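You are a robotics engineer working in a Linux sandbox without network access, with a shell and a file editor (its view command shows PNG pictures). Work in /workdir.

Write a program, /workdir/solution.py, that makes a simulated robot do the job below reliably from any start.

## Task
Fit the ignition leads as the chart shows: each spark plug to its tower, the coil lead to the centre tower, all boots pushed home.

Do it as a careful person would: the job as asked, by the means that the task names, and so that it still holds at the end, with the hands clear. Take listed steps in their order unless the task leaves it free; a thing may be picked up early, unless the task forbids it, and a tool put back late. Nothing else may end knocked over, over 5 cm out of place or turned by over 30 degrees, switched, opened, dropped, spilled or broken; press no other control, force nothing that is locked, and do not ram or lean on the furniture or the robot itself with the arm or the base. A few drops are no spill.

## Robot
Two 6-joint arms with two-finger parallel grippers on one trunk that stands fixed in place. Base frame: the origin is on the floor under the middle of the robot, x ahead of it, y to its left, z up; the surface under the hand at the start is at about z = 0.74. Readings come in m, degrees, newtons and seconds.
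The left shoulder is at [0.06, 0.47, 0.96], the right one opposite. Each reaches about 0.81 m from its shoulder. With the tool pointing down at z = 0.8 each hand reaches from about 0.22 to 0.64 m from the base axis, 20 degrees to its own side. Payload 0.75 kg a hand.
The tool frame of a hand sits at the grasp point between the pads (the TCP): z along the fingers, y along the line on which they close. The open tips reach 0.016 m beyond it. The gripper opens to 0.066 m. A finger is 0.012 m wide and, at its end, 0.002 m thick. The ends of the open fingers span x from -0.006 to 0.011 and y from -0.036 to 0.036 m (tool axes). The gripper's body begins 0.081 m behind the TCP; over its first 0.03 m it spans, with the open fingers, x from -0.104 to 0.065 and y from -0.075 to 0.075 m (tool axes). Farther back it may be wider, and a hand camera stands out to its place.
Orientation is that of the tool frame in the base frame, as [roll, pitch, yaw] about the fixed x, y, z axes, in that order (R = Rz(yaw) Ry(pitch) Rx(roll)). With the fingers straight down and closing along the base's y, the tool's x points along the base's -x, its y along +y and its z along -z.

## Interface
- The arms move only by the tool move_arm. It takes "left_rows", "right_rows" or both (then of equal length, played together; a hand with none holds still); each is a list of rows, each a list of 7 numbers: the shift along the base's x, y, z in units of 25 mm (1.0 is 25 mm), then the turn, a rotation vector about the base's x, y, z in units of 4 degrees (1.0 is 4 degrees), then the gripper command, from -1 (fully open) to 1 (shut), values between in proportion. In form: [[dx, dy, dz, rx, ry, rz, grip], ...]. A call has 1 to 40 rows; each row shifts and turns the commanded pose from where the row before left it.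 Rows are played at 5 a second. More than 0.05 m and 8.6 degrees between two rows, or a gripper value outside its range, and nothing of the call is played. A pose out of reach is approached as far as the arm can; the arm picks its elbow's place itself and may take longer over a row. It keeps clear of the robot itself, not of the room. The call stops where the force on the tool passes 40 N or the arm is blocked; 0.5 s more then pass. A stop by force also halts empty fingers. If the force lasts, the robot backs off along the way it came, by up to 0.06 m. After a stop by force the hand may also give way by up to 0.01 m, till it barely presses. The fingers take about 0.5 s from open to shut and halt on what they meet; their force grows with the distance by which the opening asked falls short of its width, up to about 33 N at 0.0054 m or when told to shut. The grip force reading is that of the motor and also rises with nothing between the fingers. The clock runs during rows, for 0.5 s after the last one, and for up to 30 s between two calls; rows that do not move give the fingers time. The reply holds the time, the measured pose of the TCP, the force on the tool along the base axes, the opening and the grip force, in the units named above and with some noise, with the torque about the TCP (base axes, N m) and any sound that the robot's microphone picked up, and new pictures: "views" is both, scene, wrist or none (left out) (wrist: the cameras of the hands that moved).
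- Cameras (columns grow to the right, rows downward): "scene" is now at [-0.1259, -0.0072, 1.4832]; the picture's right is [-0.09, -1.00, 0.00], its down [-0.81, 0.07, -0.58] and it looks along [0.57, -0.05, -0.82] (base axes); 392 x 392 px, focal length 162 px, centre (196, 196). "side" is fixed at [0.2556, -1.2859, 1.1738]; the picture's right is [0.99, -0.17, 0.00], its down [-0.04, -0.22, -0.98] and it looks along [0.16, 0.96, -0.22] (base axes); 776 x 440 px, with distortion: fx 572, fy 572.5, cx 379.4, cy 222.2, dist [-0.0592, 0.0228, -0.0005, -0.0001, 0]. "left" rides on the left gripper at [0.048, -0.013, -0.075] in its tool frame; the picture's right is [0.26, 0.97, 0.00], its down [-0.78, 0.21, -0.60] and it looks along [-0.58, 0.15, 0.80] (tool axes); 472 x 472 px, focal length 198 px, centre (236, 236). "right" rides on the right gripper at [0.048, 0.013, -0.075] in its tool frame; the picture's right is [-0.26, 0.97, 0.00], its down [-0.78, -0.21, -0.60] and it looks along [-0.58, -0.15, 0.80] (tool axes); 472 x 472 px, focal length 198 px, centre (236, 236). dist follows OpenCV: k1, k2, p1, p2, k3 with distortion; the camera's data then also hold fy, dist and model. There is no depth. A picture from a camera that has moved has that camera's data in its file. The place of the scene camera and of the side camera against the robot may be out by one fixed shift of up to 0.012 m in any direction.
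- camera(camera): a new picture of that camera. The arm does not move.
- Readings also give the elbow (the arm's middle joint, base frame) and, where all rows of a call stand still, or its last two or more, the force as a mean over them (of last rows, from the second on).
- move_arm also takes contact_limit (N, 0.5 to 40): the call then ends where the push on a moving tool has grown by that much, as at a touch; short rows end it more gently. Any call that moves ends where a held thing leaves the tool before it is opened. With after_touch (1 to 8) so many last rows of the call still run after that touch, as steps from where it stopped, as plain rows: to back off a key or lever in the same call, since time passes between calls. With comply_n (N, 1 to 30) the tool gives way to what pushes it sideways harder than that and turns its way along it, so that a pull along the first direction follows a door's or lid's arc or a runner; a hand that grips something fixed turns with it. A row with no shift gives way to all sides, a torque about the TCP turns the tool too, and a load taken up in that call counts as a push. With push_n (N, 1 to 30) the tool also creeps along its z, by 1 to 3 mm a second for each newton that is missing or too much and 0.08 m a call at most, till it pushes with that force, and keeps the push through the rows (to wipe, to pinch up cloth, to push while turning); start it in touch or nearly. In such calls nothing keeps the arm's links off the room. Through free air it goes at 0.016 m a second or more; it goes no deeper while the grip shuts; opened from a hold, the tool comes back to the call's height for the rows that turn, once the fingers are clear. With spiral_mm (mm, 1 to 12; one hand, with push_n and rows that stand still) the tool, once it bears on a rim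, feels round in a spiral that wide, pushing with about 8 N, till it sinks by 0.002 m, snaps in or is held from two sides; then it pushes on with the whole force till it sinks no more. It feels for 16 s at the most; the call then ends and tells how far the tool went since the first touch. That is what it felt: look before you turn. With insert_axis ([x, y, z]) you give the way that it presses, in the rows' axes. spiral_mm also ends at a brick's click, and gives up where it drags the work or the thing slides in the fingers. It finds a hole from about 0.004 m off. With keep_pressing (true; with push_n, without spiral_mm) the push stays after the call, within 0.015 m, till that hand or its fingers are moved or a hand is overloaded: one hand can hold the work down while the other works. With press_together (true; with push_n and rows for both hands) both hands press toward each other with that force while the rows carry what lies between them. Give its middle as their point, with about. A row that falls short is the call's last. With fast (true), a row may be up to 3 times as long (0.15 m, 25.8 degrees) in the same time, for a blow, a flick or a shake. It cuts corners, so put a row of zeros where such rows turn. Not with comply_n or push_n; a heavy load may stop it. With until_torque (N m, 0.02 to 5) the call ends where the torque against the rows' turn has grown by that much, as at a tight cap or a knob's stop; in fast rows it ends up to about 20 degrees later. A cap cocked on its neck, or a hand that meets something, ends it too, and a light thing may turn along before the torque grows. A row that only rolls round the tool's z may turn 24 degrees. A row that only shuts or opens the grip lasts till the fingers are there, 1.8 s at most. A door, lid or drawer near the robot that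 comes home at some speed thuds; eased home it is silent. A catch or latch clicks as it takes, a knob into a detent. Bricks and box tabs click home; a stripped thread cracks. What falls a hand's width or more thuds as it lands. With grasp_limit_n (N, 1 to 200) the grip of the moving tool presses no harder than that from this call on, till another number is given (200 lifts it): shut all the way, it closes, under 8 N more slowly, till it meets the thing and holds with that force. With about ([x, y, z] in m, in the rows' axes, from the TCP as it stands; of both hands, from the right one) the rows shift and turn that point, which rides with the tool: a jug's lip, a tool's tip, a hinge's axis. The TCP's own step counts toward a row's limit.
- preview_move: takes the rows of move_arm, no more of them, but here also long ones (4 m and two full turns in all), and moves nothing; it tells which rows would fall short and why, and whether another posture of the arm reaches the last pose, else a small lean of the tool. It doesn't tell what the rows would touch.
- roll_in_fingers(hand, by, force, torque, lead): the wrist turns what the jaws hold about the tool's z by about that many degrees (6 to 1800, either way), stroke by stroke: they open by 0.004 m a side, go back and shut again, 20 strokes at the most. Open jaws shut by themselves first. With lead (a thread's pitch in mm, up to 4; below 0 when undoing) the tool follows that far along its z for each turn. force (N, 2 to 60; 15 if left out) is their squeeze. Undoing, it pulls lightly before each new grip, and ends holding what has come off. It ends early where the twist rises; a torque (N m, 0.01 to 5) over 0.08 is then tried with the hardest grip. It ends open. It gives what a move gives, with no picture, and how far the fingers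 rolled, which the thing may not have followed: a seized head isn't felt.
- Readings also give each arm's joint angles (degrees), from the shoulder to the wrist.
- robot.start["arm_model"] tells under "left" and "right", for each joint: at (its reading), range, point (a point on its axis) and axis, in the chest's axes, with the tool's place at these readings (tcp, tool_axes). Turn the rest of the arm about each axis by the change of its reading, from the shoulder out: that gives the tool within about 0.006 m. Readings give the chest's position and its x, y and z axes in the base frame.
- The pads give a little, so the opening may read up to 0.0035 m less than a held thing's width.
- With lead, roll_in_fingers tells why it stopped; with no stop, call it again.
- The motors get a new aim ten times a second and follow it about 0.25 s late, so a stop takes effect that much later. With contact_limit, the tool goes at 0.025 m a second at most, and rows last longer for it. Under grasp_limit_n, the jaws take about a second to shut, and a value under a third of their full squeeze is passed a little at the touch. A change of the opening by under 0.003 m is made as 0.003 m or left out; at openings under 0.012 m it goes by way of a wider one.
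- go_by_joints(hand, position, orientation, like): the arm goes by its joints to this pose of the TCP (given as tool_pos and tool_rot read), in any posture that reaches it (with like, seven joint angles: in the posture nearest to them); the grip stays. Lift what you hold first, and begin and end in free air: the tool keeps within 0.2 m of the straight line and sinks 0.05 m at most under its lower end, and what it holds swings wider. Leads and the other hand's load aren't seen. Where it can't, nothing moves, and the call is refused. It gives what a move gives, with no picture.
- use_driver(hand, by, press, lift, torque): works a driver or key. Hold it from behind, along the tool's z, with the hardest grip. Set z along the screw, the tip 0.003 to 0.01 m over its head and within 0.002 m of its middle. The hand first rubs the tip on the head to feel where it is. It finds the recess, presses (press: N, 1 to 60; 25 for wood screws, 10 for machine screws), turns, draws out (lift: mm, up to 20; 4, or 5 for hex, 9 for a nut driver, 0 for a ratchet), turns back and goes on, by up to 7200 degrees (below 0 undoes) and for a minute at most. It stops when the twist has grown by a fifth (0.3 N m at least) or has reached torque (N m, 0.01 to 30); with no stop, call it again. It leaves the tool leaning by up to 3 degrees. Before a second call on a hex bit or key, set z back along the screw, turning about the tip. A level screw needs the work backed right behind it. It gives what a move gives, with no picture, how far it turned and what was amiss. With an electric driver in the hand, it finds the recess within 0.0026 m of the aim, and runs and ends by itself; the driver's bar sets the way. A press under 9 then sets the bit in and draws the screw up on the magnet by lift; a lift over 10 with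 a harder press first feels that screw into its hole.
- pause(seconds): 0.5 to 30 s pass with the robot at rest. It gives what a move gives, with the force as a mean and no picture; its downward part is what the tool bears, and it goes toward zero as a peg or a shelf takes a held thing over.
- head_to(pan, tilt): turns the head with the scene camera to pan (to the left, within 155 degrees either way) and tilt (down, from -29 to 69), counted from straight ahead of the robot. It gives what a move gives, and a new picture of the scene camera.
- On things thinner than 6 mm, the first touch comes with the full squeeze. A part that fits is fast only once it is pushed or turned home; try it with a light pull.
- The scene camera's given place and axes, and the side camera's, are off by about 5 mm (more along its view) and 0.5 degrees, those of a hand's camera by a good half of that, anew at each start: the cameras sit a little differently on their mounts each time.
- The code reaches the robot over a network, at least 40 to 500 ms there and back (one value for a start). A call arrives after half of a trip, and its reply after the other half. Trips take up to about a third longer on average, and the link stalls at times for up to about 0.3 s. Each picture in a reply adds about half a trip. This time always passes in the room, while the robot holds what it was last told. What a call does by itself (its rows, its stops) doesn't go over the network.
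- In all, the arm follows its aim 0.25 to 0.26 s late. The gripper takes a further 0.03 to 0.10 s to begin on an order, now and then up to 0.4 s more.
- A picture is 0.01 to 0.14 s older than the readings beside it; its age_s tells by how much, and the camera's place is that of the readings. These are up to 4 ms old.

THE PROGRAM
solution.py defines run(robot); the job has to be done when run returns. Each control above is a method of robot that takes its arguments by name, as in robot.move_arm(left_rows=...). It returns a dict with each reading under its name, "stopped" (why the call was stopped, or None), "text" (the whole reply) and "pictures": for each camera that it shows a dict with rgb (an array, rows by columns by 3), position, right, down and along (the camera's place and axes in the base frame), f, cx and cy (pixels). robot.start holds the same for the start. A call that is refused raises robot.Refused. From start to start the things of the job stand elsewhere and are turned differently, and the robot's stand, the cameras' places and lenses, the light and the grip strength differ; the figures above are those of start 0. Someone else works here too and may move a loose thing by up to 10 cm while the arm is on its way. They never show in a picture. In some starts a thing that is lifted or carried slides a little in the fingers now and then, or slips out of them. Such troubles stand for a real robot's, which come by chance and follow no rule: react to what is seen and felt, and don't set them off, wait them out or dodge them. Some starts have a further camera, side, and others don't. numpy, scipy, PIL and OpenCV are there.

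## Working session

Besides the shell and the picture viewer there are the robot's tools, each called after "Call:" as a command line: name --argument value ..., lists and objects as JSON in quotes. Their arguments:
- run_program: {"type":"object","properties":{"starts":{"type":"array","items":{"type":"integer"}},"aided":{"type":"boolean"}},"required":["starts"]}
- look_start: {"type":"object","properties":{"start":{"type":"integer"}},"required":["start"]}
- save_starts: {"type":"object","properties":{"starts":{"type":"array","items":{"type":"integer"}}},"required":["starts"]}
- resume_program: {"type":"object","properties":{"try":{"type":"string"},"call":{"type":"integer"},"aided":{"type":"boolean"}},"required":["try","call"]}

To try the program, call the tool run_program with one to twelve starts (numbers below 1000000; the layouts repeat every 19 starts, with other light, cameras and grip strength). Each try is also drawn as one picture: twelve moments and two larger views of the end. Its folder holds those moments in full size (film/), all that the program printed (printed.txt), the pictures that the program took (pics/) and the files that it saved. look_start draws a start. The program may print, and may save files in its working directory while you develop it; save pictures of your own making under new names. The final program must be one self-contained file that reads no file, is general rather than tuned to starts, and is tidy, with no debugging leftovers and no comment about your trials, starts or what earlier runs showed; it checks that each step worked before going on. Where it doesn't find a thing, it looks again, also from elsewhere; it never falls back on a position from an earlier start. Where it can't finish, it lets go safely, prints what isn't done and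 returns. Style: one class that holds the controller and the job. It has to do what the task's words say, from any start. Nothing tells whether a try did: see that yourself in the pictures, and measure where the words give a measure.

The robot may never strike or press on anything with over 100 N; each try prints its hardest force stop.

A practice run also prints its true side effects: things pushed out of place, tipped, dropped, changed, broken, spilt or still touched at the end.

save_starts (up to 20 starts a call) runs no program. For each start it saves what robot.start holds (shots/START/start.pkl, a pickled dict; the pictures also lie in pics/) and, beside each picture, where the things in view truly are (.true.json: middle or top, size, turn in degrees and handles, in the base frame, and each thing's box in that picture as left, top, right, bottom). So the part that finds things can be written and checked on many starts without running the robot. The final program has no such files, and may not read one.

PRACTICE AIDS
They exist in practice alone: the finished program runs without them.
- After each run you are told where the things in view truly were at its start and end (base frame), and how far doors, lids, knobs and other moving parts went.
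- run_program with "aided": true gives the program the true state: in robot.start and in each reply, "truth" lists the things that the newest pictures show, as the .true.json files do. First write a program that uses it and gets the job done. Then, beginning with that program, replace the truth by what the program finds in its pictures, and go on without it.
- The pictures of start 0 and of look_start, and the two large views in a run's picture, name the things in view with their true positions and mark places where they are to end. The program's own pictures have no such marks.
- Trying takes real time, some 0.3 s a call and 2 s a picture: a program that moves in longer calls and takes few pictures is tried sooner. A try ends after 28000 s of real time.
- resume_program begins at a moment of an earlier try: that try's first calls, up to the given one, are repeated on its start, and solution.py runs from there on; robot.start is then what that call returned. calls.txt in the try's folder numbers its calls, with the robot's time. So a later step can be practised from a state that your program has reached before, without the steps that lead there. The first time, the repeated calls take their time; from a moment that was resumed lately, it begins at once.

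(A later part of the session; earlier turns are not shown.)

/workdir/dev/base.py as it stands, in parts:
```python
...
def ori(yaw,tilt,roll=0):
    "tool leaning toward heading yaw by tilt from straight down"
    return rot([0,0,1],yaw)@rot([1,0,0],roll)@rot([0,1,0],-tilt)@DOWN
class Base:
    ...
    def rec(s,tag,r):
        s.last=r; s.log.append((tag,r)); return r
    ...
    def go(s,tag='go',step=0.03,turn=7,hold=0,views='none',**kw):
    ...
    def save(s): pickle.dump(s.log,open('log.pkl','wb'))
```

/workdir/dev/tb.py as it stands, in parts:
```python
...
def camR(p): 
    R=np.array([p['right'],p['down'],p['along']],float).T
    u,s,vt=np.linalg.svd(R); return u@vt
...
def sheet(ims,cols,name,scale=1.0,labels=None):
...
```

```bash
cd /workdir; ls runs/002_start0 runs/002_start0/*/ | head -80; head -40 runs/002_start0/printed.txt; cat runs/002_start0/calls.txt | head -5; cd dev; python3 -c "
from tb import *
log=pickle.load(open('../runs/002_start0/log.pkl','rb'))
for h in ('left','right'):
    sheet([r['pictures'][h]['rgb'] for t,r in log[4:13]],3,h)
"
```

```text
runs/002_start0:
calls.txt
film
film.png
log.pkl
pics
printed.txt
solution.py

runs/002_start0/film/:
00_0s.png
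01_2s.png
02_2s.png
03_9s.png
04_9s.png
05_16s.png
06_16s.png
07_22s.png
08_22s.png
09_27s.png
10_27s.png
11_27s.png

runs/002_start0/pics/:
000_left.json
000_left.png
000_right.json
000_right.png
000_scene.json
000_scene.png
000_side.json
000_side.png
002_left.json
002_left.png
002_right.json
002_right.png
002_scene.json
002_scene.png
005_left.json
005_left.png
005_right.json
005_right.png
006_left.json
006_left.png
006_right.json
006_right.png
007_left.json
007_left.png
007_right.json
007_right.png
009_left.json
009_left.png
009_right.json
009_right.png
010_left.json
010_left.png
010_right.json
010_right.png
011_left.json
011_left.png
011_right.json
011_right.png
013_left.json
013_left.png
013_right.json
013_right.png
014_left.json
014_left.png
014_right.json
014_right.png
016_left.json
016_left.png
016_right.json
016_right.png
017_left.json
017_left.png
017_right.json
017_right.png
017_scene.json
017_scene.png
{'stopped': None, 'text': 'left hand would fall short: row 2 (row 2: the arm is stretched; short by 0.439 m and 0.0 degrees; no clear posture reaches the last pose from here)', 'left hand would fall short': 'row 2 (row 2: the arm is stretched; short by 0.439 m and 0.0 degrees; no clear posture reaches the last pose from here)', 'truth': [{'name': 'plug lead', 'centre': [0.322, 0.073, 0.745], 'corners': [[0.309, -0.171, 0.75], [0.309, -0.171, 0.75], [0.336, 0.317, 0.748], [0.336, 0.317, 0.748]], 'top_z': 0.75}, {'name': 'plug boot', 'centre': [0.337, 0.343, 0.749], 'size': [0.019, 0.019, 0.056], 'yaw': -3.0, 'tilt': 90, 'foot_top_z': [0.736, 0.761]}, {'name': 'tower boot', 'centre': [0.308, -0.189, 0.75], 'size': [0.022, 0.022, 0.04], 'yaw': 177.0, 'tilt': 90, 'foot_top_z': [0.736, 0.764]}, {'name': 'plug lead', 'centre': [0.446, -0.1, 0.745], 'corners': [[0.438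, -0.344, 0.75], [0.438, -0.344, 0.75], [0.453, 0.144, 0.748], [0.453, 0.144, 0.748]], 'top_z': 0.75}, {'name': 'plug boot', 'centre': [0.454, 0.17, 0.749], 'size': [0.019, 0.019, 0.056], 'yaw': -2.0, 'tilt': 90, 'foot_top_z': [0.736, 0.761]}, {'name': 'tower boot', 'centre': [0.438, -0.362, 0.75], 'size': [0.022, 0.022, 0.04], 'yaw': 178.0, 'tilt': 90, 'foot_top_z': [0.736, 0.764]}, {'name': 'plug lead', 'centre': [0.478, 0.061, 0.745], 'corners': [[0.48, 0.306, 0.748], [0.476, -0.183, 0.75], [0.476, -0.183, 0.75], [0.48, 0.306, 0.748]], 'top_z': 0.75}, {'name': 'plug boot', 'centre': [0.48, 0.332, 0.749], 'size': [0.019, 0.019, 0.056], 'yaw': 0.0, 'tilt': 90, 'foot_top_z': [0.736, 0.761]}, {'name': 'tower boot', 'centre': [0.476, -0.201, 0.75], 'size': [0.022, 0.022, 0.04], 'yaw': 180.0, 'tilt': 90, 'foot_top_z': [0.736, 0.764]}, {'name': 'plug lead', 'centre': [0.402, 0.092, 0.745], 'corners': [[0.389, 0.336, 0.748], [0.415, -0.151, 0.75], [0.415, -0.151, 0.75], [0.389, 0.336, 0.748]], 'top_z': 0.75}, {'name': 'plug boot', 'centre': [0.387, 0.362, 0.749], 'size': [0.019, 0.019, 0.056], 'yaw': 3.0, 'tilt': 90, 'foot_top_z': [0.736, 0.761]}, {'name': 'tower boot', 'centre': [0.416, -0.169, 0.75], 'size': [0.022, 0.022, 0.04], 'yaw': -177.0, 'tilt': 90, 'foot_top_z': [0.736, 0.764]}, {'name': 'coil lead', 'centre': [0.444, -0.413, 0.753], 'corners': [[0.37, -0.38, 0.75], [0.43, -0.464, 0.744], [0.463, -0.46, 0.744], [0.51, -0.365, 0.781]], 'top_z': 0.782}, {'name': 'tower boot', 'centre': [0.352, -0.38, 0.75], 'size': [0.022, 0.022, 0.04], 'yaw': 88.0, 'tilt': 90, 'foot_top_z': [0.736, 0.764]}], 'pictures': {}}
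go left t 1.8 err mm [-0.9  0.  -4.1] deg [0.7 0.8 0.2] F [3.7, -4.2, 1.5] open 0.0659 None
go right t 1.8 err mm [-0.8  1.5 -2.9] deg [-0.5  0.8 -0.1] F [5.3, 4.5, 1.4] open 0.0659 None
t: 1.8
left_tool_pos: [0.3291, 0.2, 0.9959]
left_tool_rot: [179.3, -0.8, -179.8]
left_force: [3.7, -4.2, 1.5]
left_moment: [0.05, 0.11, -0.01]
left_opening: 0.0659
left_grip_force: 0.1
left_joint angles: [45.1, 6.0, 0.0, 94.9, 0.1, 80.3, 45.2]
left_elbow: [0.124, 0.406, 1.252]
right_tool_pos: [0.3292, -0.2485, 0.9971]
right_tool_rot: [-179.5, -0.8, 179.9]
right_force: [5.3, 4.5, 1.4]
right_moment: [-0.08, 0.09, -0.01]
right_opening: 0.0659
right_grip_force: 0.0
right_joint angles: [39.3, -0.1, 0.0, 102.4, 0.2, 78.8, 39.3]
right_elbow: [0.105, -0.4329, 1.26]
left joints allow a turn about the tool's z of: [220.0, -130.0]
right joints allow a turn about the tool's z of: [130.0, -210.0]
chest position: [-0.0001, -0.0002, 0.96]
chest axes: [[1.0, 0.0, 0.0], [0.0, 1.0, 0.0], [0.0, 0.0, 1.0]]
head pan, tilt: [-5.0, 54.7]
go left t 2.7 err mm [-0.9  0.6 -4.7] deg [0.7 0.8 0.2] F [4.5, -4.6, 1.5] open 0.0659 None
go right t 2.7 err mm [-0.5  0.4 -3.6] deg [-0.4  0.9 -0.1] F [4.7, 4.1, 1.3] open 0.0659 None
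go left t 3.4 err mm [-0.9  0.7 -4.7] deg [0.7 0.8 0.2] F [4.3, -4.8, 1.4] open 0.0659 None
go right t 3.4 err mm [-0.6  0.3 -3.7] deg [-0.4  0.9 -0.2] F [4.5, 4.6, 0.8] open 0.0659 None
go left t 5.2 err mm [-1.5  5.4  3.2] deg [0.  0.  0.2] F [-3.3, 5.4, 0.1] open 0.0659 None
go right t 5.2 err mm [-4.2 -2.9  2.8] deg [ 0.2  0.2 -0.1] F [-6.0, -4.4, -1.5] open 0.0659 None
go left t 6.8 err mm [-0.6  2.8 -3.3] deg [ 0.3  0.3 -0.1] F [2.0, -2.7, 0.5] open 0.0659 None
go right t 6.8 err mm [-1.2 -2.1  7.8] deg [0.9 0.1 0.3] F [1.1, 0.2, 2.5] open 0.0659 None
go left t 8.8 err mm [-3.2  4.2 -7. ] deg [ 0.5  1.3 -0.4] F [3.4, -3.1, -1.9] open 0.0659 None
go right t 8.8 err mm [-3.1 -1.1 -8.3] deg [-0.3  1.8  0.1] F [6.2, 3.3, -0.4] open 0.0659 None
go left t 10.8 err mm [-1.8  5.9  3.6] deg [-0.6  0.4 -0.2] F [-2.1, 5.5, 1.0] open 0.0659 None
go right t 10.8 err mm [-6.  -2.2  1.1] deg [0.5 1.2 0.4] F [-6.5, -2.1, 0.4] open 0.0659 None
go left t 13.7 err mm [-2.4  5.9  1.1] deg [-0.4 -0.  -0.4] F [-2.6, 5.3, 1.3] open 0.0659 None
go right t 13.7 err mm [-0.6 -3.3  2.6] deg [0.5 0.  0.4] F [0.7, -1.1, 1.0] open 0.0659 None
go left t 15.9 err mm [ -2.8   3.5 -11.1] deg [ 1.4  0.5 -0.6] F [3.5, -5.3, -3.0] open 0.0659 None
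1 0.1 s preview_move
2 1.8 s move_arm
3 2.7 s move_arm
4 3.4 s move_arm
5 5.2 s move_arm
```

View /workdir/v/left.png

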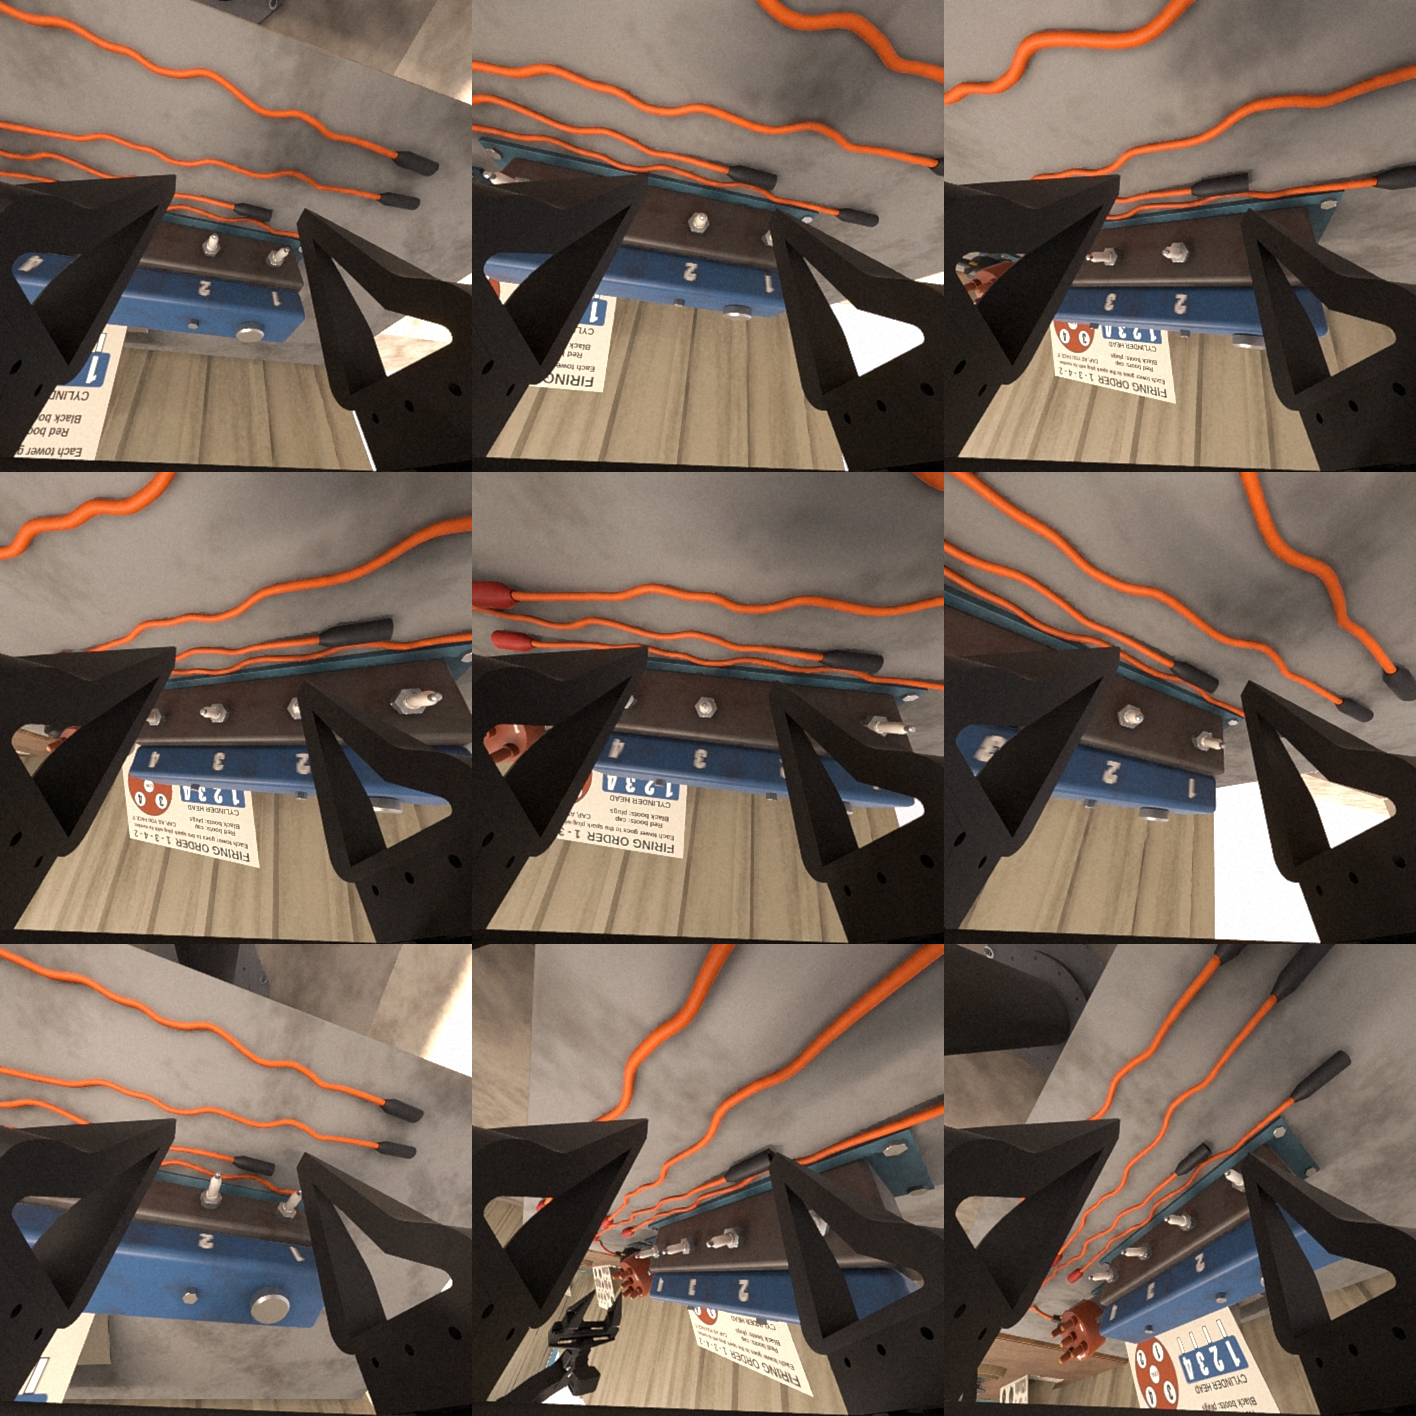

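View /workdir/v/right.png

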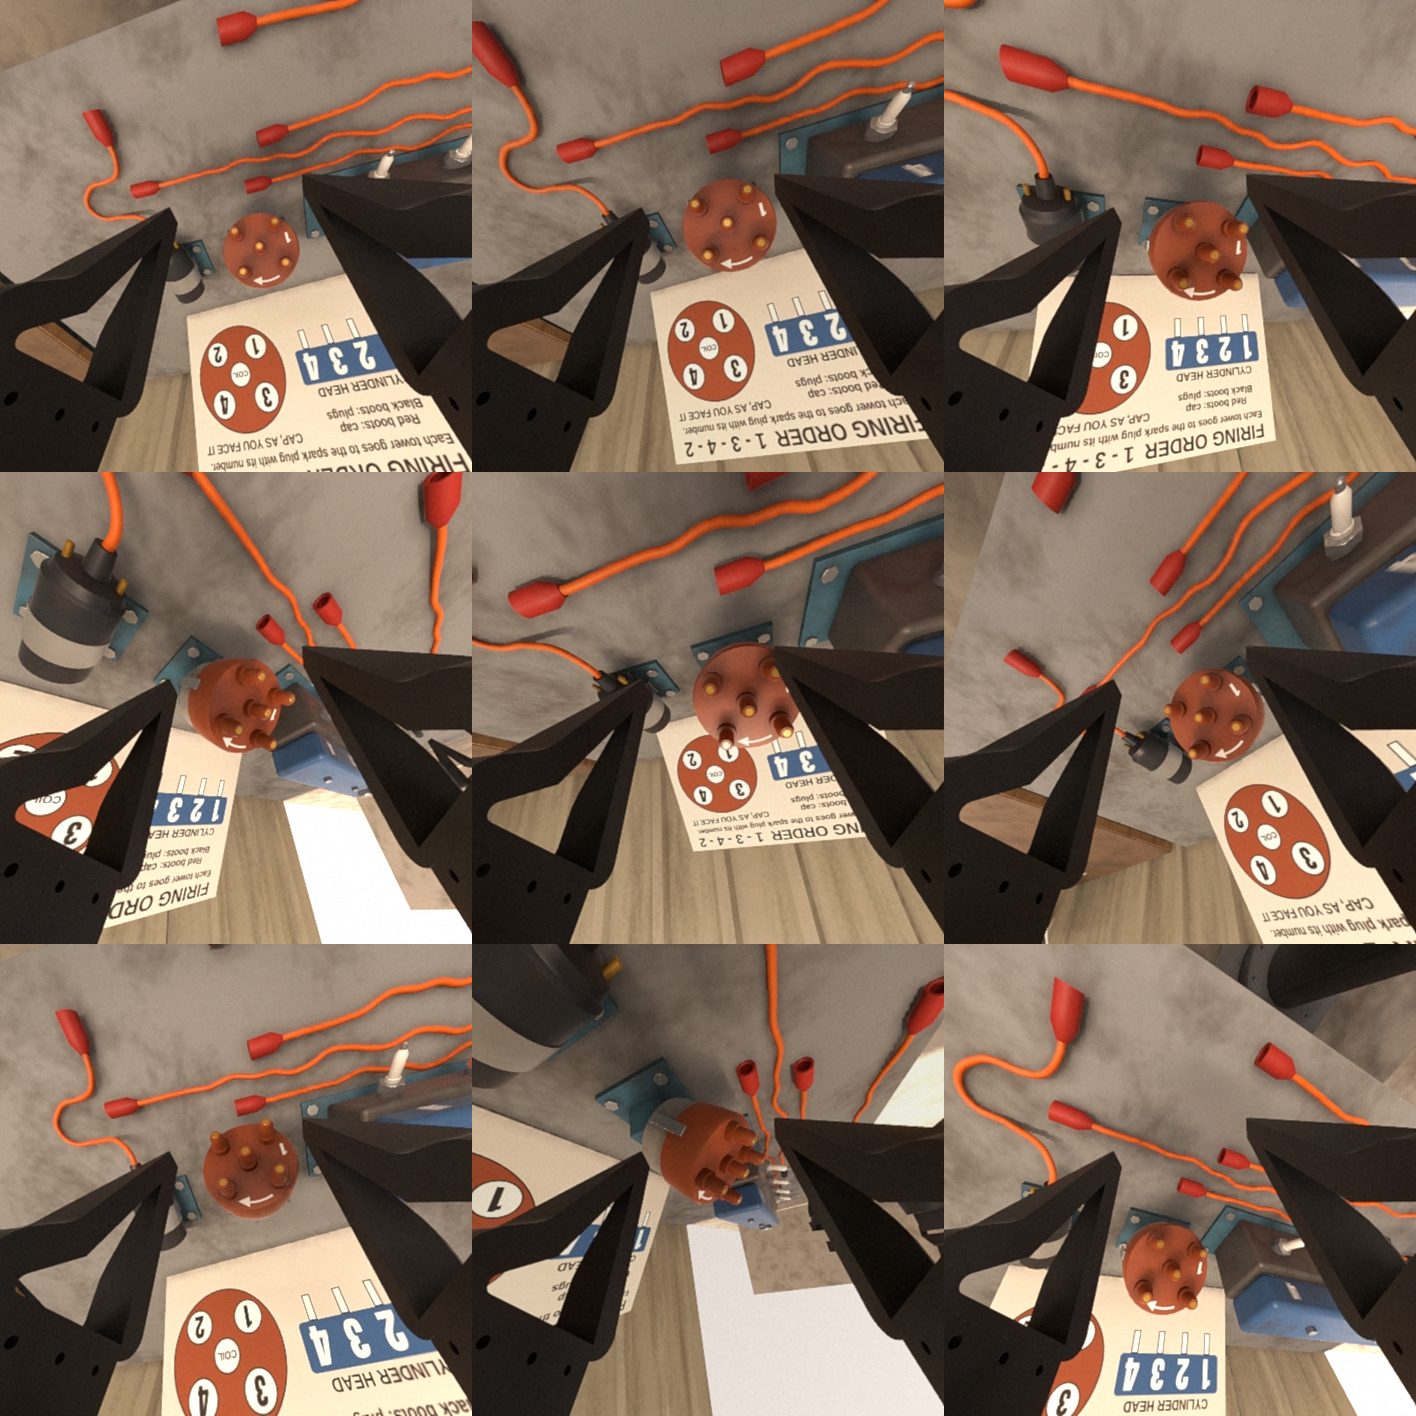

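```bash
cd /workdir/dev; cat > sfm.py <<'EOF'
from tb import *
from scipy.optimize import least_squares
from scipy.sparse import lil_matrix
import itertools
def views(run):
    log=pickle.load(open(f'/workdir/runs/{run}/log.pkl','rb')); V=[]
    for k,(t,r) in enumerate(log):
        for c,p in r.get('pictures',{}).items():
            v=dict(p); v['cam']=c; v['k']=k; v['tag']=t; v['r']=r; v['R']=camR(p); v['p']=np.array(p['position']); V.append(v)
    return V
def norm(v,uv):
    uv=np.asarray(uv,float).reshape(-1,2)
    if 'dist' in v:
        K=np.array([[v['f'],0,v['cx']],[0,v['fy'],v['cy']],[0,0,1]])
        return cv2.undistortPoints(uv[:,None]+.5,K,np.array(v['dist'],float))[:,0]
    return (uv+.5-[v['cx'],v['cy']])/v['f']
def proj(v,X,R=None,p=None):
    R=v['R'] if R is None else R; p=v['p'] if p is None else p
    c=(np.asarray(X)-p)@R
    xy=c[...,:2]/c[...,2:]
    if 'dist' in v:
        k1,k2,p1,p2,k3=v['dist']; r2=(xy**2).sum(-1,keepdims=True); x,y=xy[...,:1],xy[...,1:]
        xy=xy*(1+k1*r2+k2*r2*r2)+np.concatenate([2*p1*x*y+p2*(r2+2*x*x),p1*(r2+2*y*y)+2*p2*x*y],-1)
        return xy*[v['f'],v['fy']]+[v['cx']-.5,v['cy']-.5]
    return xy*v['f']+[v['cx']-.5,v['cy']-.5]
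EOF
python3 -c "
from sfm import *
V=views('002_start0')
R=[v for v in V if v['cam']=='right']
ims=[]
for i,c in ((3,(255,225)),(4,(255,250)),(5,(245,235)),(6,(255,225)),(8,(250,225)),(9,(235,205))):
    ims.append(R[i]['rgb'][c[1]-70:c[1]+70,c[0]-70:c[0]+70])
sheet(ims,3,'a',3.5)
L=[v for v in V if v['cam']=='left']
ims=[]
for i,c in ((5,(410,225)),(6,(410,250)),(8,(230,250)),(9,(230,290))):
    ims.append(L[i]['rgb'][c[1]-50:c[1]+50,c[0]-60:c[0]+60])
ims+= [R[7]['rgb'][0:100,340:460],R[3]['rgb'][60:160,350:470]]
sheet(ims,3,'b',4)
"
```

```text
(no output)
```

View /workdir/v/a.png

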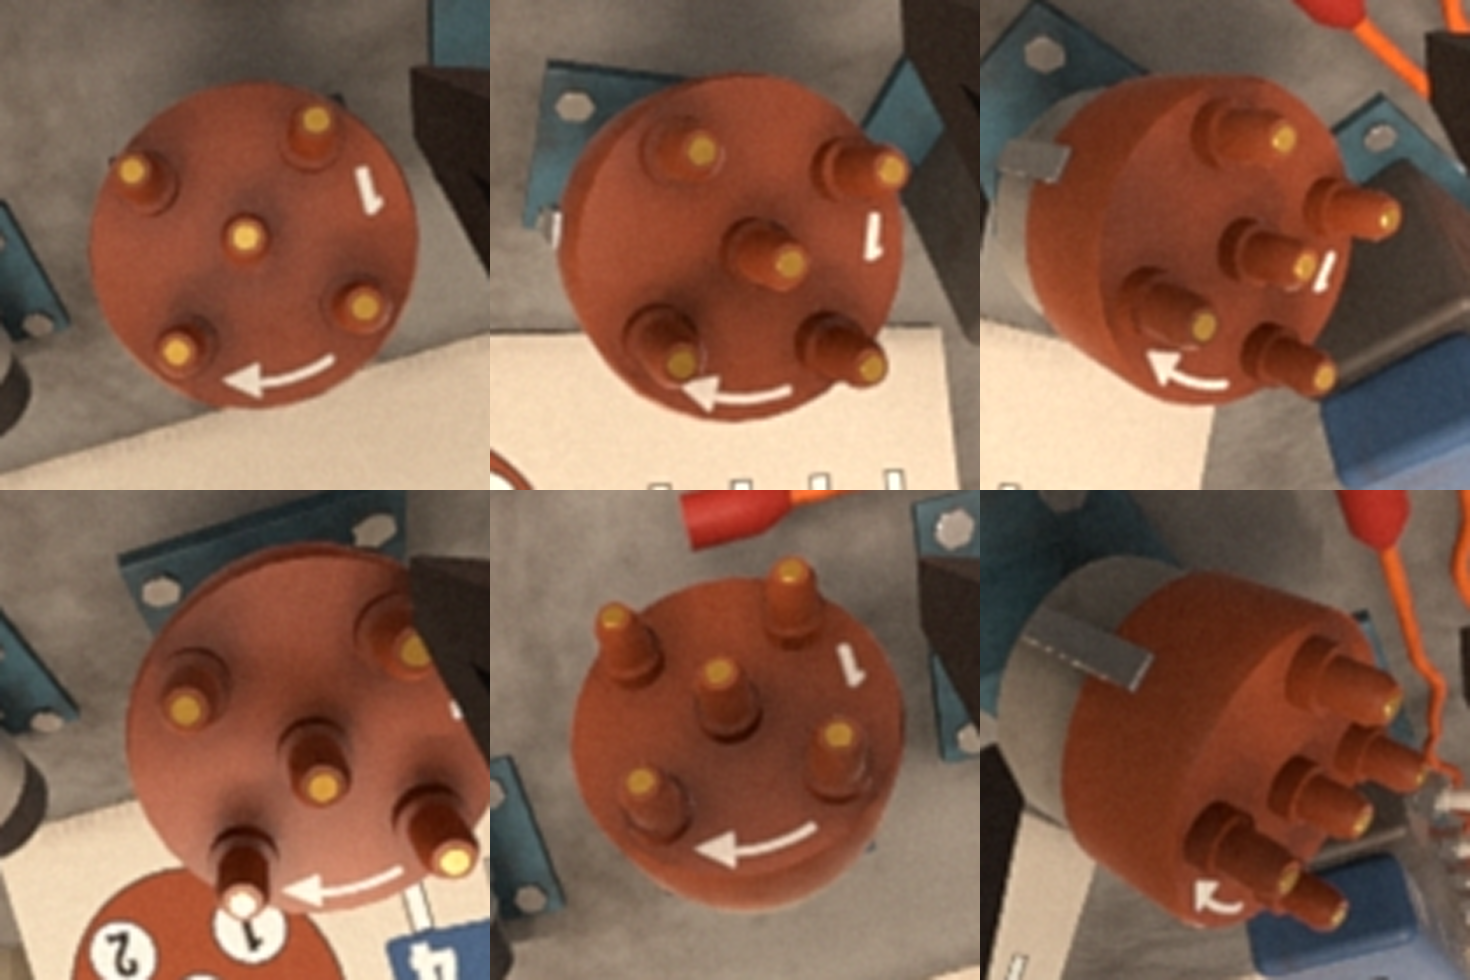

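View /workdir/v/b.png

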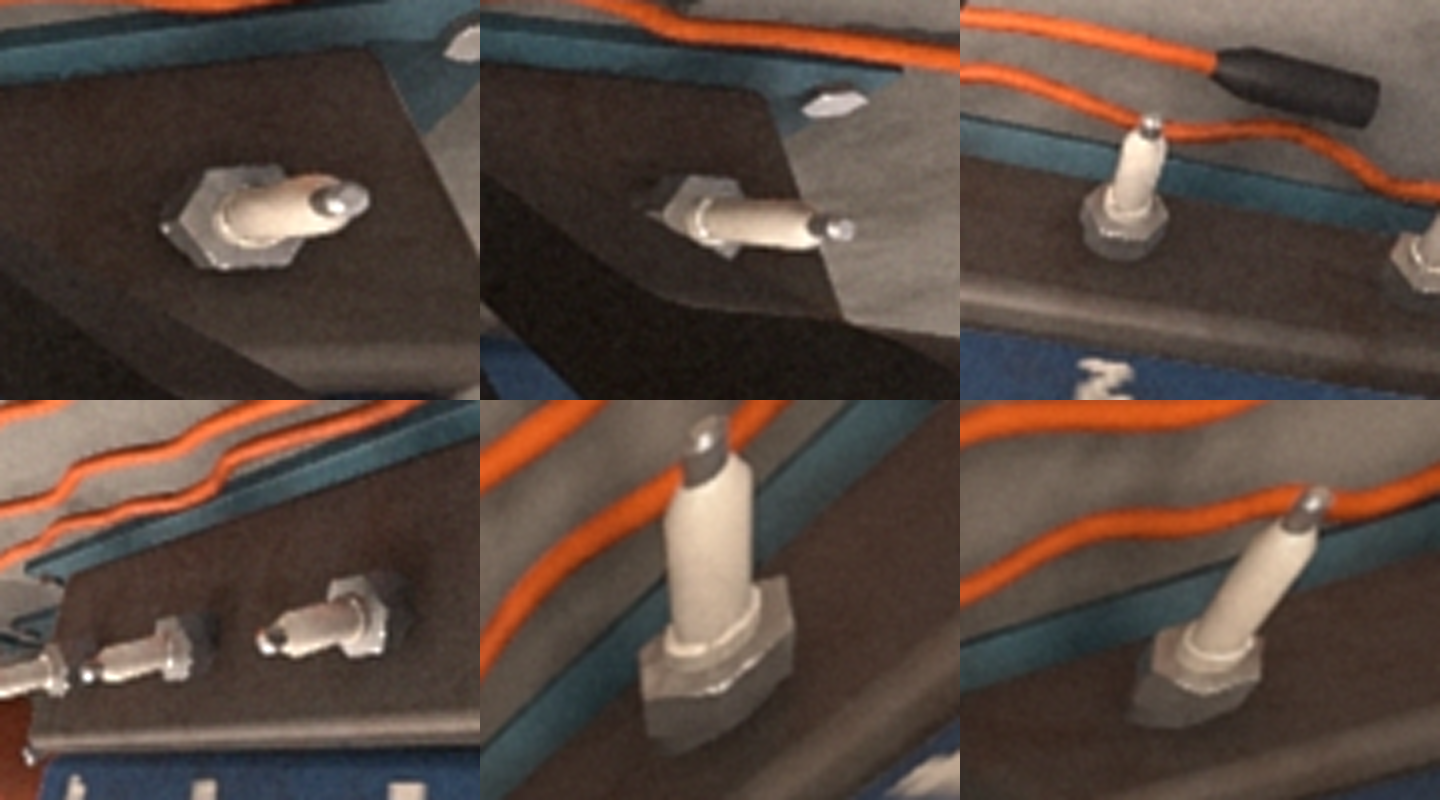

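```bash
cd /workdir/dev; cat >> sfm.py <<'EOF'

def finger_mask(V,h):
    g=np.array([v['rgb'].astype(np.float32).mean(2) for v in V if v['cam']==h])
    m=(np.percentile(g,85,axis=0)<62).astype(np.uint8)
    return cv2.dilate(cv2.morphologyEx(m,cv2.MORPH_OPEN,np.ones((5,5))),np.ones((9,9)))==0
def features(V):
    M={h:finger_mask(V,h) for h in('left','right')}
    sift=cv2.SIFT_create(3000,contrastThreshold=0.012)
    for v in V:
        g=cv2.cvtColor(v['rgb'],cv2.COLOR_RGB2GRAY)
        m=M[v['cam']].astype(np.uint8) if v['cam'] in M else (cv2.blur(g,(15,15))>70).astype(np.uint8)
        k,d=sift.detectAndCompute(g,m)
        v['uv']=np.array([x.pt for x in k])-.25; v['xy']=norm(v,v['uv']); v['des']=np.sqrt(d/d.sum(1,keepdims=True))
def tracks(V,tol):
    par={}
    def f(a):
        while par.setdefault(a,a)!=a: a=par[a]
        return a
    for i,j in itertools.combinations(range(len(V)),2):
        a,b=V[i],V[j]
        D=2-2*a['des']@b['des'].T
        da=np.c_[a['xy'],np.ones(len(a['xy']))]@a['R'].T; db=np.c_[b['xy'],np.ones(len(b['xy']))]@b['R'].T
        da/=np.linalg.norm(da,axis=1)[:,None]; db/=np.linalg.norm(db,axis=1)[:,None]
        nn=D.argmin(1); s=np.partition(D,1,axis=1)
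        ok=(s[:,0]<0.6*s[:,1])&(D.argmin(0)[nn]==np.arange(len(nn)))
        n=np.cross(b['p']-a['p'],da); n/=np.linalg.norm(n,axis=1)[:,None]
        ok&=np.abs((n*db[nn]).sum(1))<tol
        I=np.where(ok)[0]
        if len(I)<12: continue
        E,inl=cv2.findEssentialMat(a['xy'][I],b['xy'][nn[I]],np.eye(3),cv2.RANSAC,.999,1.0/200)
        I=I[inl[:,0]>0]
        if len(I)<10: continue
        for q in I: par[f((i,q))]=f((j,nn[q]))
    T={}
    for a in list(par): T.setdefault(f(a),[]).append(a)
    return [t for t in T.values() if len(set(i for i,_ in t))==len(t) and len(t)>=3]
def ba(V,T,fixed=(),iters=30):
    "T: list of [(view, xy)], fixed: {track index: (xyz, sigma)}"
    fixed=dict(fixed)
    for v in V: v.setdefault('R0',v['R'].copy()); v.setdefault('p0',v['p'].copy())
    X=[]
    for t in T:
        A=np.eye(3)*1e-9;b=np.zeros(3)
        for i,xy in t:
            d=V[i]['R']@np.r_[xy,1]; d/=np.linalg.norm(d); M=np.eye(3)-np.outer(d,d);A+=M;b+=M@V[i]['p']
        X.append(np.linalg.solve(A,b))
    X=np.array(X)
    ti=np.array([k for k,t in enumerate(T) for _ in t]); vi=np.array([i for t in T for i,_ in t]); xy=np.array([x for t in T for _,x in t])
    F=np.array([v['f'] for v in V])[vi]
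    nv=len(V)
    for it in range(iters):
        R=np.array([v['R'] for v in V])[vi]; p=np.array([v['p'] for v in V])[vi]
        d=X[ti]-p; c=np.einsum('nji,nj->ni',R,d); z=np.maximum(c[:,2],.02)
        r=(c[:,:2]/z[:,None]-xy)*F[:,None]
        e=np.linalg.norm(r,axis=1); sc=max(0.5,8*0.75**it); w=(c[:,2]>.03)/(1+(e/sc)**2)/0.4**2
        Jc=np.zeros((len(z),2,3)); Jc[:,0,0]=Jc[:,1,1]=F/z; Jc[:,:,2]=-c[:,:2]/z[:,None]**2*F[:,None]
        JX=np.einsum('nak,njk->naj',Jc,R)
        Jv=np.concatenate([-JX,np.cross(JX,d[:,None,:])],2)
        U=np.zeros((nv,6,6)); np.add.at(U,vi,np.einsum('n,nai,naj->nij',w,Jv,Jv)); gv=np.zeros((nv,6)); np.add.at(gv,vi,np.einsum('n,nai,na->ni',w,Jv,r))
        W=np.zeros((len(T),nv,6,3)); np.add.at(W,(ti,vi),np.einsum('n,nai,naj->nij',w,Jv,JX))
        C=np.tile(np.eye(3)*100.,(len(T),1,1)); np.add.at(C,ti,np.einsum('n,nai,naj->nij',w,JX,JX)); gx=np.zeros((len(T),3)); np.add.at(gx,ti,np.einsum('n,nai,na->ni',w,JX,r))
        for k,(x0,sg) in fixed.items():
            iw=1/np.broadcast_to(np.array(sg,float),3)**2; C[k]+=np.diag(iw); gx[k]+=(X[k]-x0)*iw
        for i,v in enumerate(V):
            s=np.r_[[.008]*3,[np.radians(3 if v['cam'] in('left','right') else .7)]*3]
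            U[i]+=np.diag(1/s**2); gv[i]+=np.r_[v['p']-v['p0'],Rot.from_matrix(v['R']@v['R0'].T).as_rotvec()]/s**2
        Ci=np.linalg.inv(C); W=W.reshape(len(T),nv*6,3); WC=W@Ci
        from scipy.linalg import block_diag
        S=block_diag(*U)-WC.transpose(1,0,2).reshape(nv*6,-1)@W.transpose(1,0,2).reshape(nv*6,-1).T
        dv=-np.linalg.solve(S,gv.ravel()-np.einsum('tij,tj->i',WC,gx))
        X=X-np.einsum('tij,tj->ti',Ci,gx+np.einsum('tij,i->tj',W,dv))
        for v,q in zip(V,dv.reshape(-1,6)): v['p']=v['p']+q[:3]; v['R']=Rot.from_rotvec(q[3:]).as_matrix()@v['R']
    return X,e,vi,ti
EOF
cat > r1.py <<'EOF'
from sfm import *
np.set_printoptions(precision=1,suppress=True,linewidth=150)
V=views('002_start0'); features(V)
for tol in (.12,.015):
    T=[[(i,V[i]['xy'][q]) for i,q in t] for t in tracks(V,tol)]
    X,e,vi,ti=ba(V,T)
    print(len(T),np.median(e))
for i,v in enumerate(V):
    print(i,v['cam'],(vi==i).sum(),((vi==i)&(e<1)).sum(),(v['p']-v['p0'])*1000,Rot.from_matrix(v['R']@v['R0'].T).as_rotvec(degrees=True))
m=(abs(X[:,2]-.74)<.02)&(X[:,0]>.28)&(X[:,0]<.6)
print(np.percentile(X[m,2],[10,25,50,75,90])*1000)
pickle.dump((V,T),open('V0.pkl','wb'))
EOF
time python3 r1.py
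```

```text
828 0.22702788634558496
820 0.217190422069527
0 scene 120 36 [-0.2  7.6 -2.4] [ 0.3 -0.2  0.5]
1 right 218 201 [ 3.5 -2.5  2.3] [0.4 4.2 1. ]
2 left 83 79 [-1.3  0.7  1.3] [ 0.3 -2.2  0.5]
3 side 85 76 [-1.   8.8  0.1] [-0.4 -0.1 -0.4]
4 scene 138 54 [-0.1  7.5 -2.5] [ 0.3 -0.3  0.5]
5 right 312 294 [ 2.  -1.   2.4] [ 1.9  3.6 -0.1]
6 left 64 54 [-1.2  1.   0.1] [ 1.1 -2.  -0.7]
7 right 280 261 [ 3.7 -3.1  1.3] [ 2.1  3.3 -0.3]
8 left 70 62 [-2.3  0.8 -1. ] [ 0.7 -2.  -1.1]
9 right 341 323 [ 3.9 -4.3  0.4] [ 1.6  3.2 -0.9]
10 left 70 54 [-4.  -1.1  0.8] [-0.  -1.8 -1.9]
11 right 246 222 [ 3.7 -3.1  0.2] [ 1.7  2.5 -1.5]
12 left 97 79 [-5.6 -0.1  0.6] [ 0.1 -0.9 -2.5]
13 right 76 69 [ 2.8 -0.6 -0.6] [ 2.6  1.6 -1.3]
14 left 109 92 [-6.3 -1.4  0.7] [ 0.1 -1.3 -2.2]
15 right 151 136 [ 4.5 -8.5 -1.1] [-0.2  2.9 -2.7]
16 left 102 90 [-5.1 -0.6  0.1] [-0.3 -1.8 -2.2]
17 right 96 83 [ 4.6 -5.9  0.6] [ 1.7  3.6 -0.5]
18 left 41 34 [-5.2 -1.   0.7] [-0.3 -2.1 -2.2]
19 right 131 115 [ 4.9 -5.8  2.4] [3.  3.  0.4]
20 left 22 18 [-2.2 -1.6 -4.6] [ 1.9 -1.7 -0.3]
21 right 5 5 [ 4.6 -1.4  0.1] [ 3.8  0.6 -1.5]
22 left 34 28 [-6.3  3.4 -0.3] [ 0.9 -0.4 -2.6]
23 right 105 95 [ 2.5 -0.7  0.6] [ 1.9  2.8 -1.4]
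24 left 49 37 [-1.4  3.2 -0.3] [ 1.2 -1.3 -1.6]
25 scene 148 62 [-0.1  7.5 -2.5] [ 0.3 -0.3  0.5]
26 right 235 227 [ 1.5 -1.   2.5] [ 2.8  2.8 -0. ]
27 left 41 37 [ 0.1  3.1 -1.9] [ 1.6 -1.6 -1. ]
[735.8 737.8 741.  747.4 750.7]
real	0m9.134s
user	0m16.911s
sys	0m0.327s
```

```bash
cd /workdir/dev; cat > r2.py <<'EOF'
from sfm import *
np.set_printoptions(precision=1,suppress=True,linewidth=150)
V,T=pickle.load(open('V0.pkl','rb'))
R=[i for i,v in enumerate(V) if v['cam']=='right']
crop=[(3,(255,225)),(4,(255,250)),(5,(245,235)),(6,(255,225)),(8,(250,225)),(9,(235,205))]
P={'1':[(316,121),(889,171),(1388,217),None,(791,571),None],'2':[(132,171),(701,151),(1281,139),(184,711),(611,617),(1390,709)],'C':[(245,237),(790,264),(1304,267),(322,788),(718,672),(1362,821)],'3':[(364,306),(872,368),(1324,378),(456,860),(838,735),(1339,914)],'4':[(177,353),(682,364),(1204,327),(241,902),(641,781),(1289,881)]}
N=[]
for n,pts in P.items():
    t=[]
    for (i,c),q in zip(crop,pts):
        if q: t.append((R[i],norm(V[R[i]],(np.array(q)%490+.5)/3.5-.5+np.array(c)-70)[0]))
    N.append(t)
X,e,vi,ti=ba(V,T+N)
X=X[-5:]*1000; print(X, e[ti>=len(T)])
o=X[[0,1,3,4]]; u,s,vt=np.linalg.svd(o-o.mean(0)); print(s,vt[2]*100,np.degrees(np.arcsin(vt[2,2])),np.linalg.norm(o-o.mean(0),axis=1),(X[2]-o.mean(0))@vt[2])
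pickle.dump((V,T+N),open('V1.pkl','wb'))
# rectified top view
def ortho(v,z,x0=.25,x1=.75,y0=-.5,y1=.45,res=.0007):
    xs=np.arange(x1,x0,-res); ys=np.arange(y1,y0,-res); G=np.stack(np.broadcast_arrays(xs[:,None],ys[None],z),-1)
    uv=proj(v,G).astype(np.float32); uv[((G-v['p'])@v['R'][:,2])<0]=-1
    return cv2.remap(v['rgb'],uv[...,0],uv[...,1],cv2.INTER_CUBIC)
sheet([ortho(V[5],.746),ortho(V[20],.746)],1,'a')
EOF
python3 r2.py
```

```text
[[ 485.4 -194.6  845.3]
 [ 485.  -241.7  846.1]
 [ 501.6 -218.1  862.3]
 [ 518.1 -194.5  878.5]
 [ 517.9 -241.2  879. ]] [0.2 0.3 0.2 0.3 0.4 0.2 0.3 0.4 0.2 1.3 0.2 0.1 0.2 0.3 0.1 0.1 0.2 0.2 0.  0.6 0.2 0.2 0.3 0.2 0.3 0.7 0.2 0. ]
[46.9 46.5  0.2] [ 71.   -1.6 -70.4] -44.781759776800264 [33.1 33.1 33.  32.9] -0.0880556897871094
```

View /workdir/v/a.png

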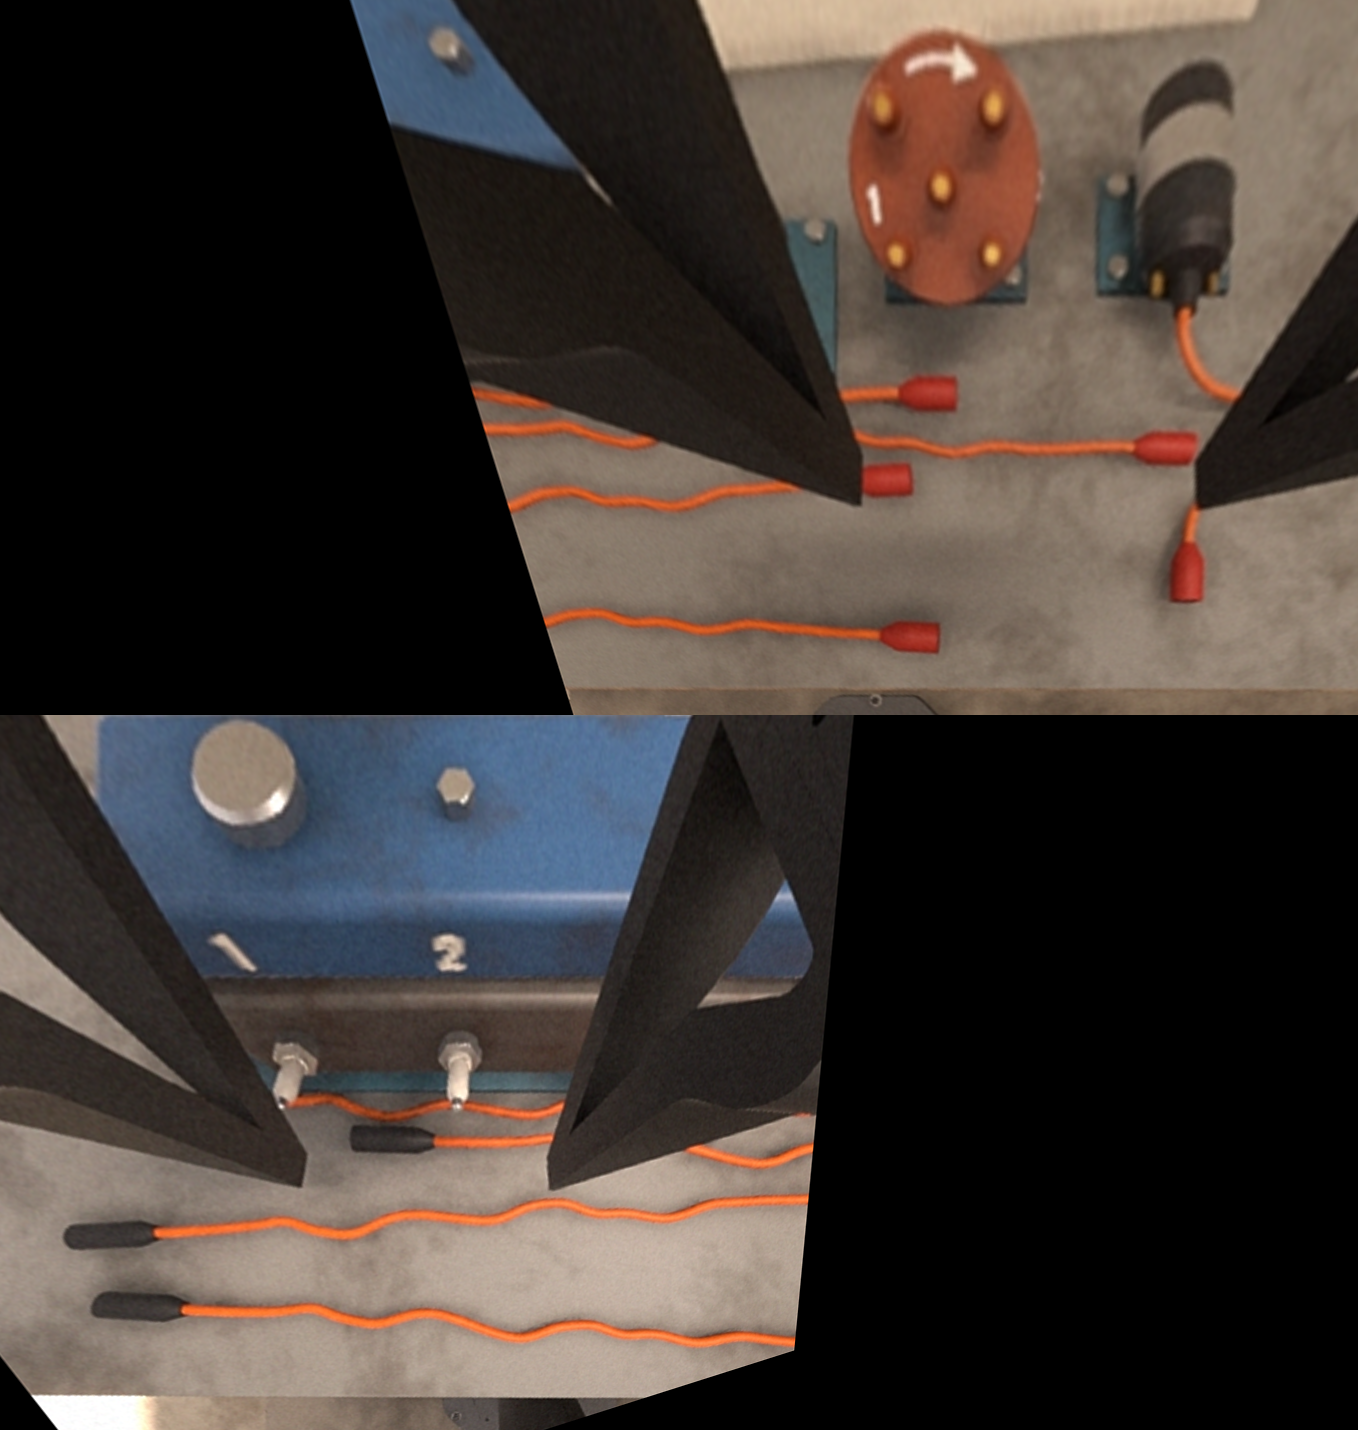

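```bash
cd /workdir; cat > dev/e2.py <<'EOF'
def run(robot):
    b=Base(robot); rng=np.random.default_rng(1)
    try:
        b.go(left=([.33,.2,1.0],ori(0,0)),right=([.33,-.25,1.0],ori(0,0)),views='wrist',hold=2)
        L=[([.36,.2,.95],ori(-20,0)),([.38,.12,.88],ori(-20,20)),([.38,.19,.86],ori(-10,15,-15)),([.38,.11,.86],ori(-10,15,-15)),([.38,.11,.83],ori(-10,15,-15)),([.38,.11,.86],ori(-10,15,-15)),([.38,.11,.89],ori(-10,15,-15)),([.38,.11,.86],ori(-10,15,-15)),([.38,.03,.86],ori(-10,15,-20)),([.36,.12,.86],ori(20,20)),([.36,.2,.86],ori(60,20)),([.36,.25,.83],ori(90,30)),([.42,.28,.82],ori(90,30)),([.42,.35,.9],ori(-40,0)),([.42,.30,.84],ori(-70,10)),([.42,.15,.92],ori(-30,-20)),([.33,.12,1.0],ori(-30,-10)),([.33,.2,1.0],ori(0,0))]
        Rr=[([.42,-.22,.96],ori(0,0)),([.45,-.22,.92],ori(0,10)),([.45,-.26,.90],ori(30,15)),([.46,-.22,.91],ori(0,0)),([.44,-.22,.89],ori(0,0)),([.46,-.22,.91],ori(0,0)),([.48,-.22,.93],ori(0,0)),([.46,-.22,.91],ori(0,0)),([.46,-.22,.91],ori(0,0,20)),([.40,-.25,.88],ori(-20,20)),([.36,-.2,.86],ori(-60,20)),([.36,-.2,.83],ori(-90,30)),([.40,-.26,.82],ori(-90,30)),([.42,-.35,.9],ori(40,0)),([.42,-.30,.84],ori(70,10)),([.42,-.2,.95],ori(40,-20)),([.33,-.18,1.0],ori(30,-10)),([.33,-.25,1.0],ori(0,0))]
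        for l,q in zip(L,Rr):
            b.go(left=l,right=q,views='wrist',hold=2)
        b.go(left=([.25,.42,1.0],ori(0,0)),right=([.25,-.45,1.0],ori(0,0)),views='both')
        b.rec('head',robot.head_to(pan=0,tilt=48))
    finally: b.save()
EOF
cat dev/base.py dev/e2.py > solution.py
```

```text
(no output)
```

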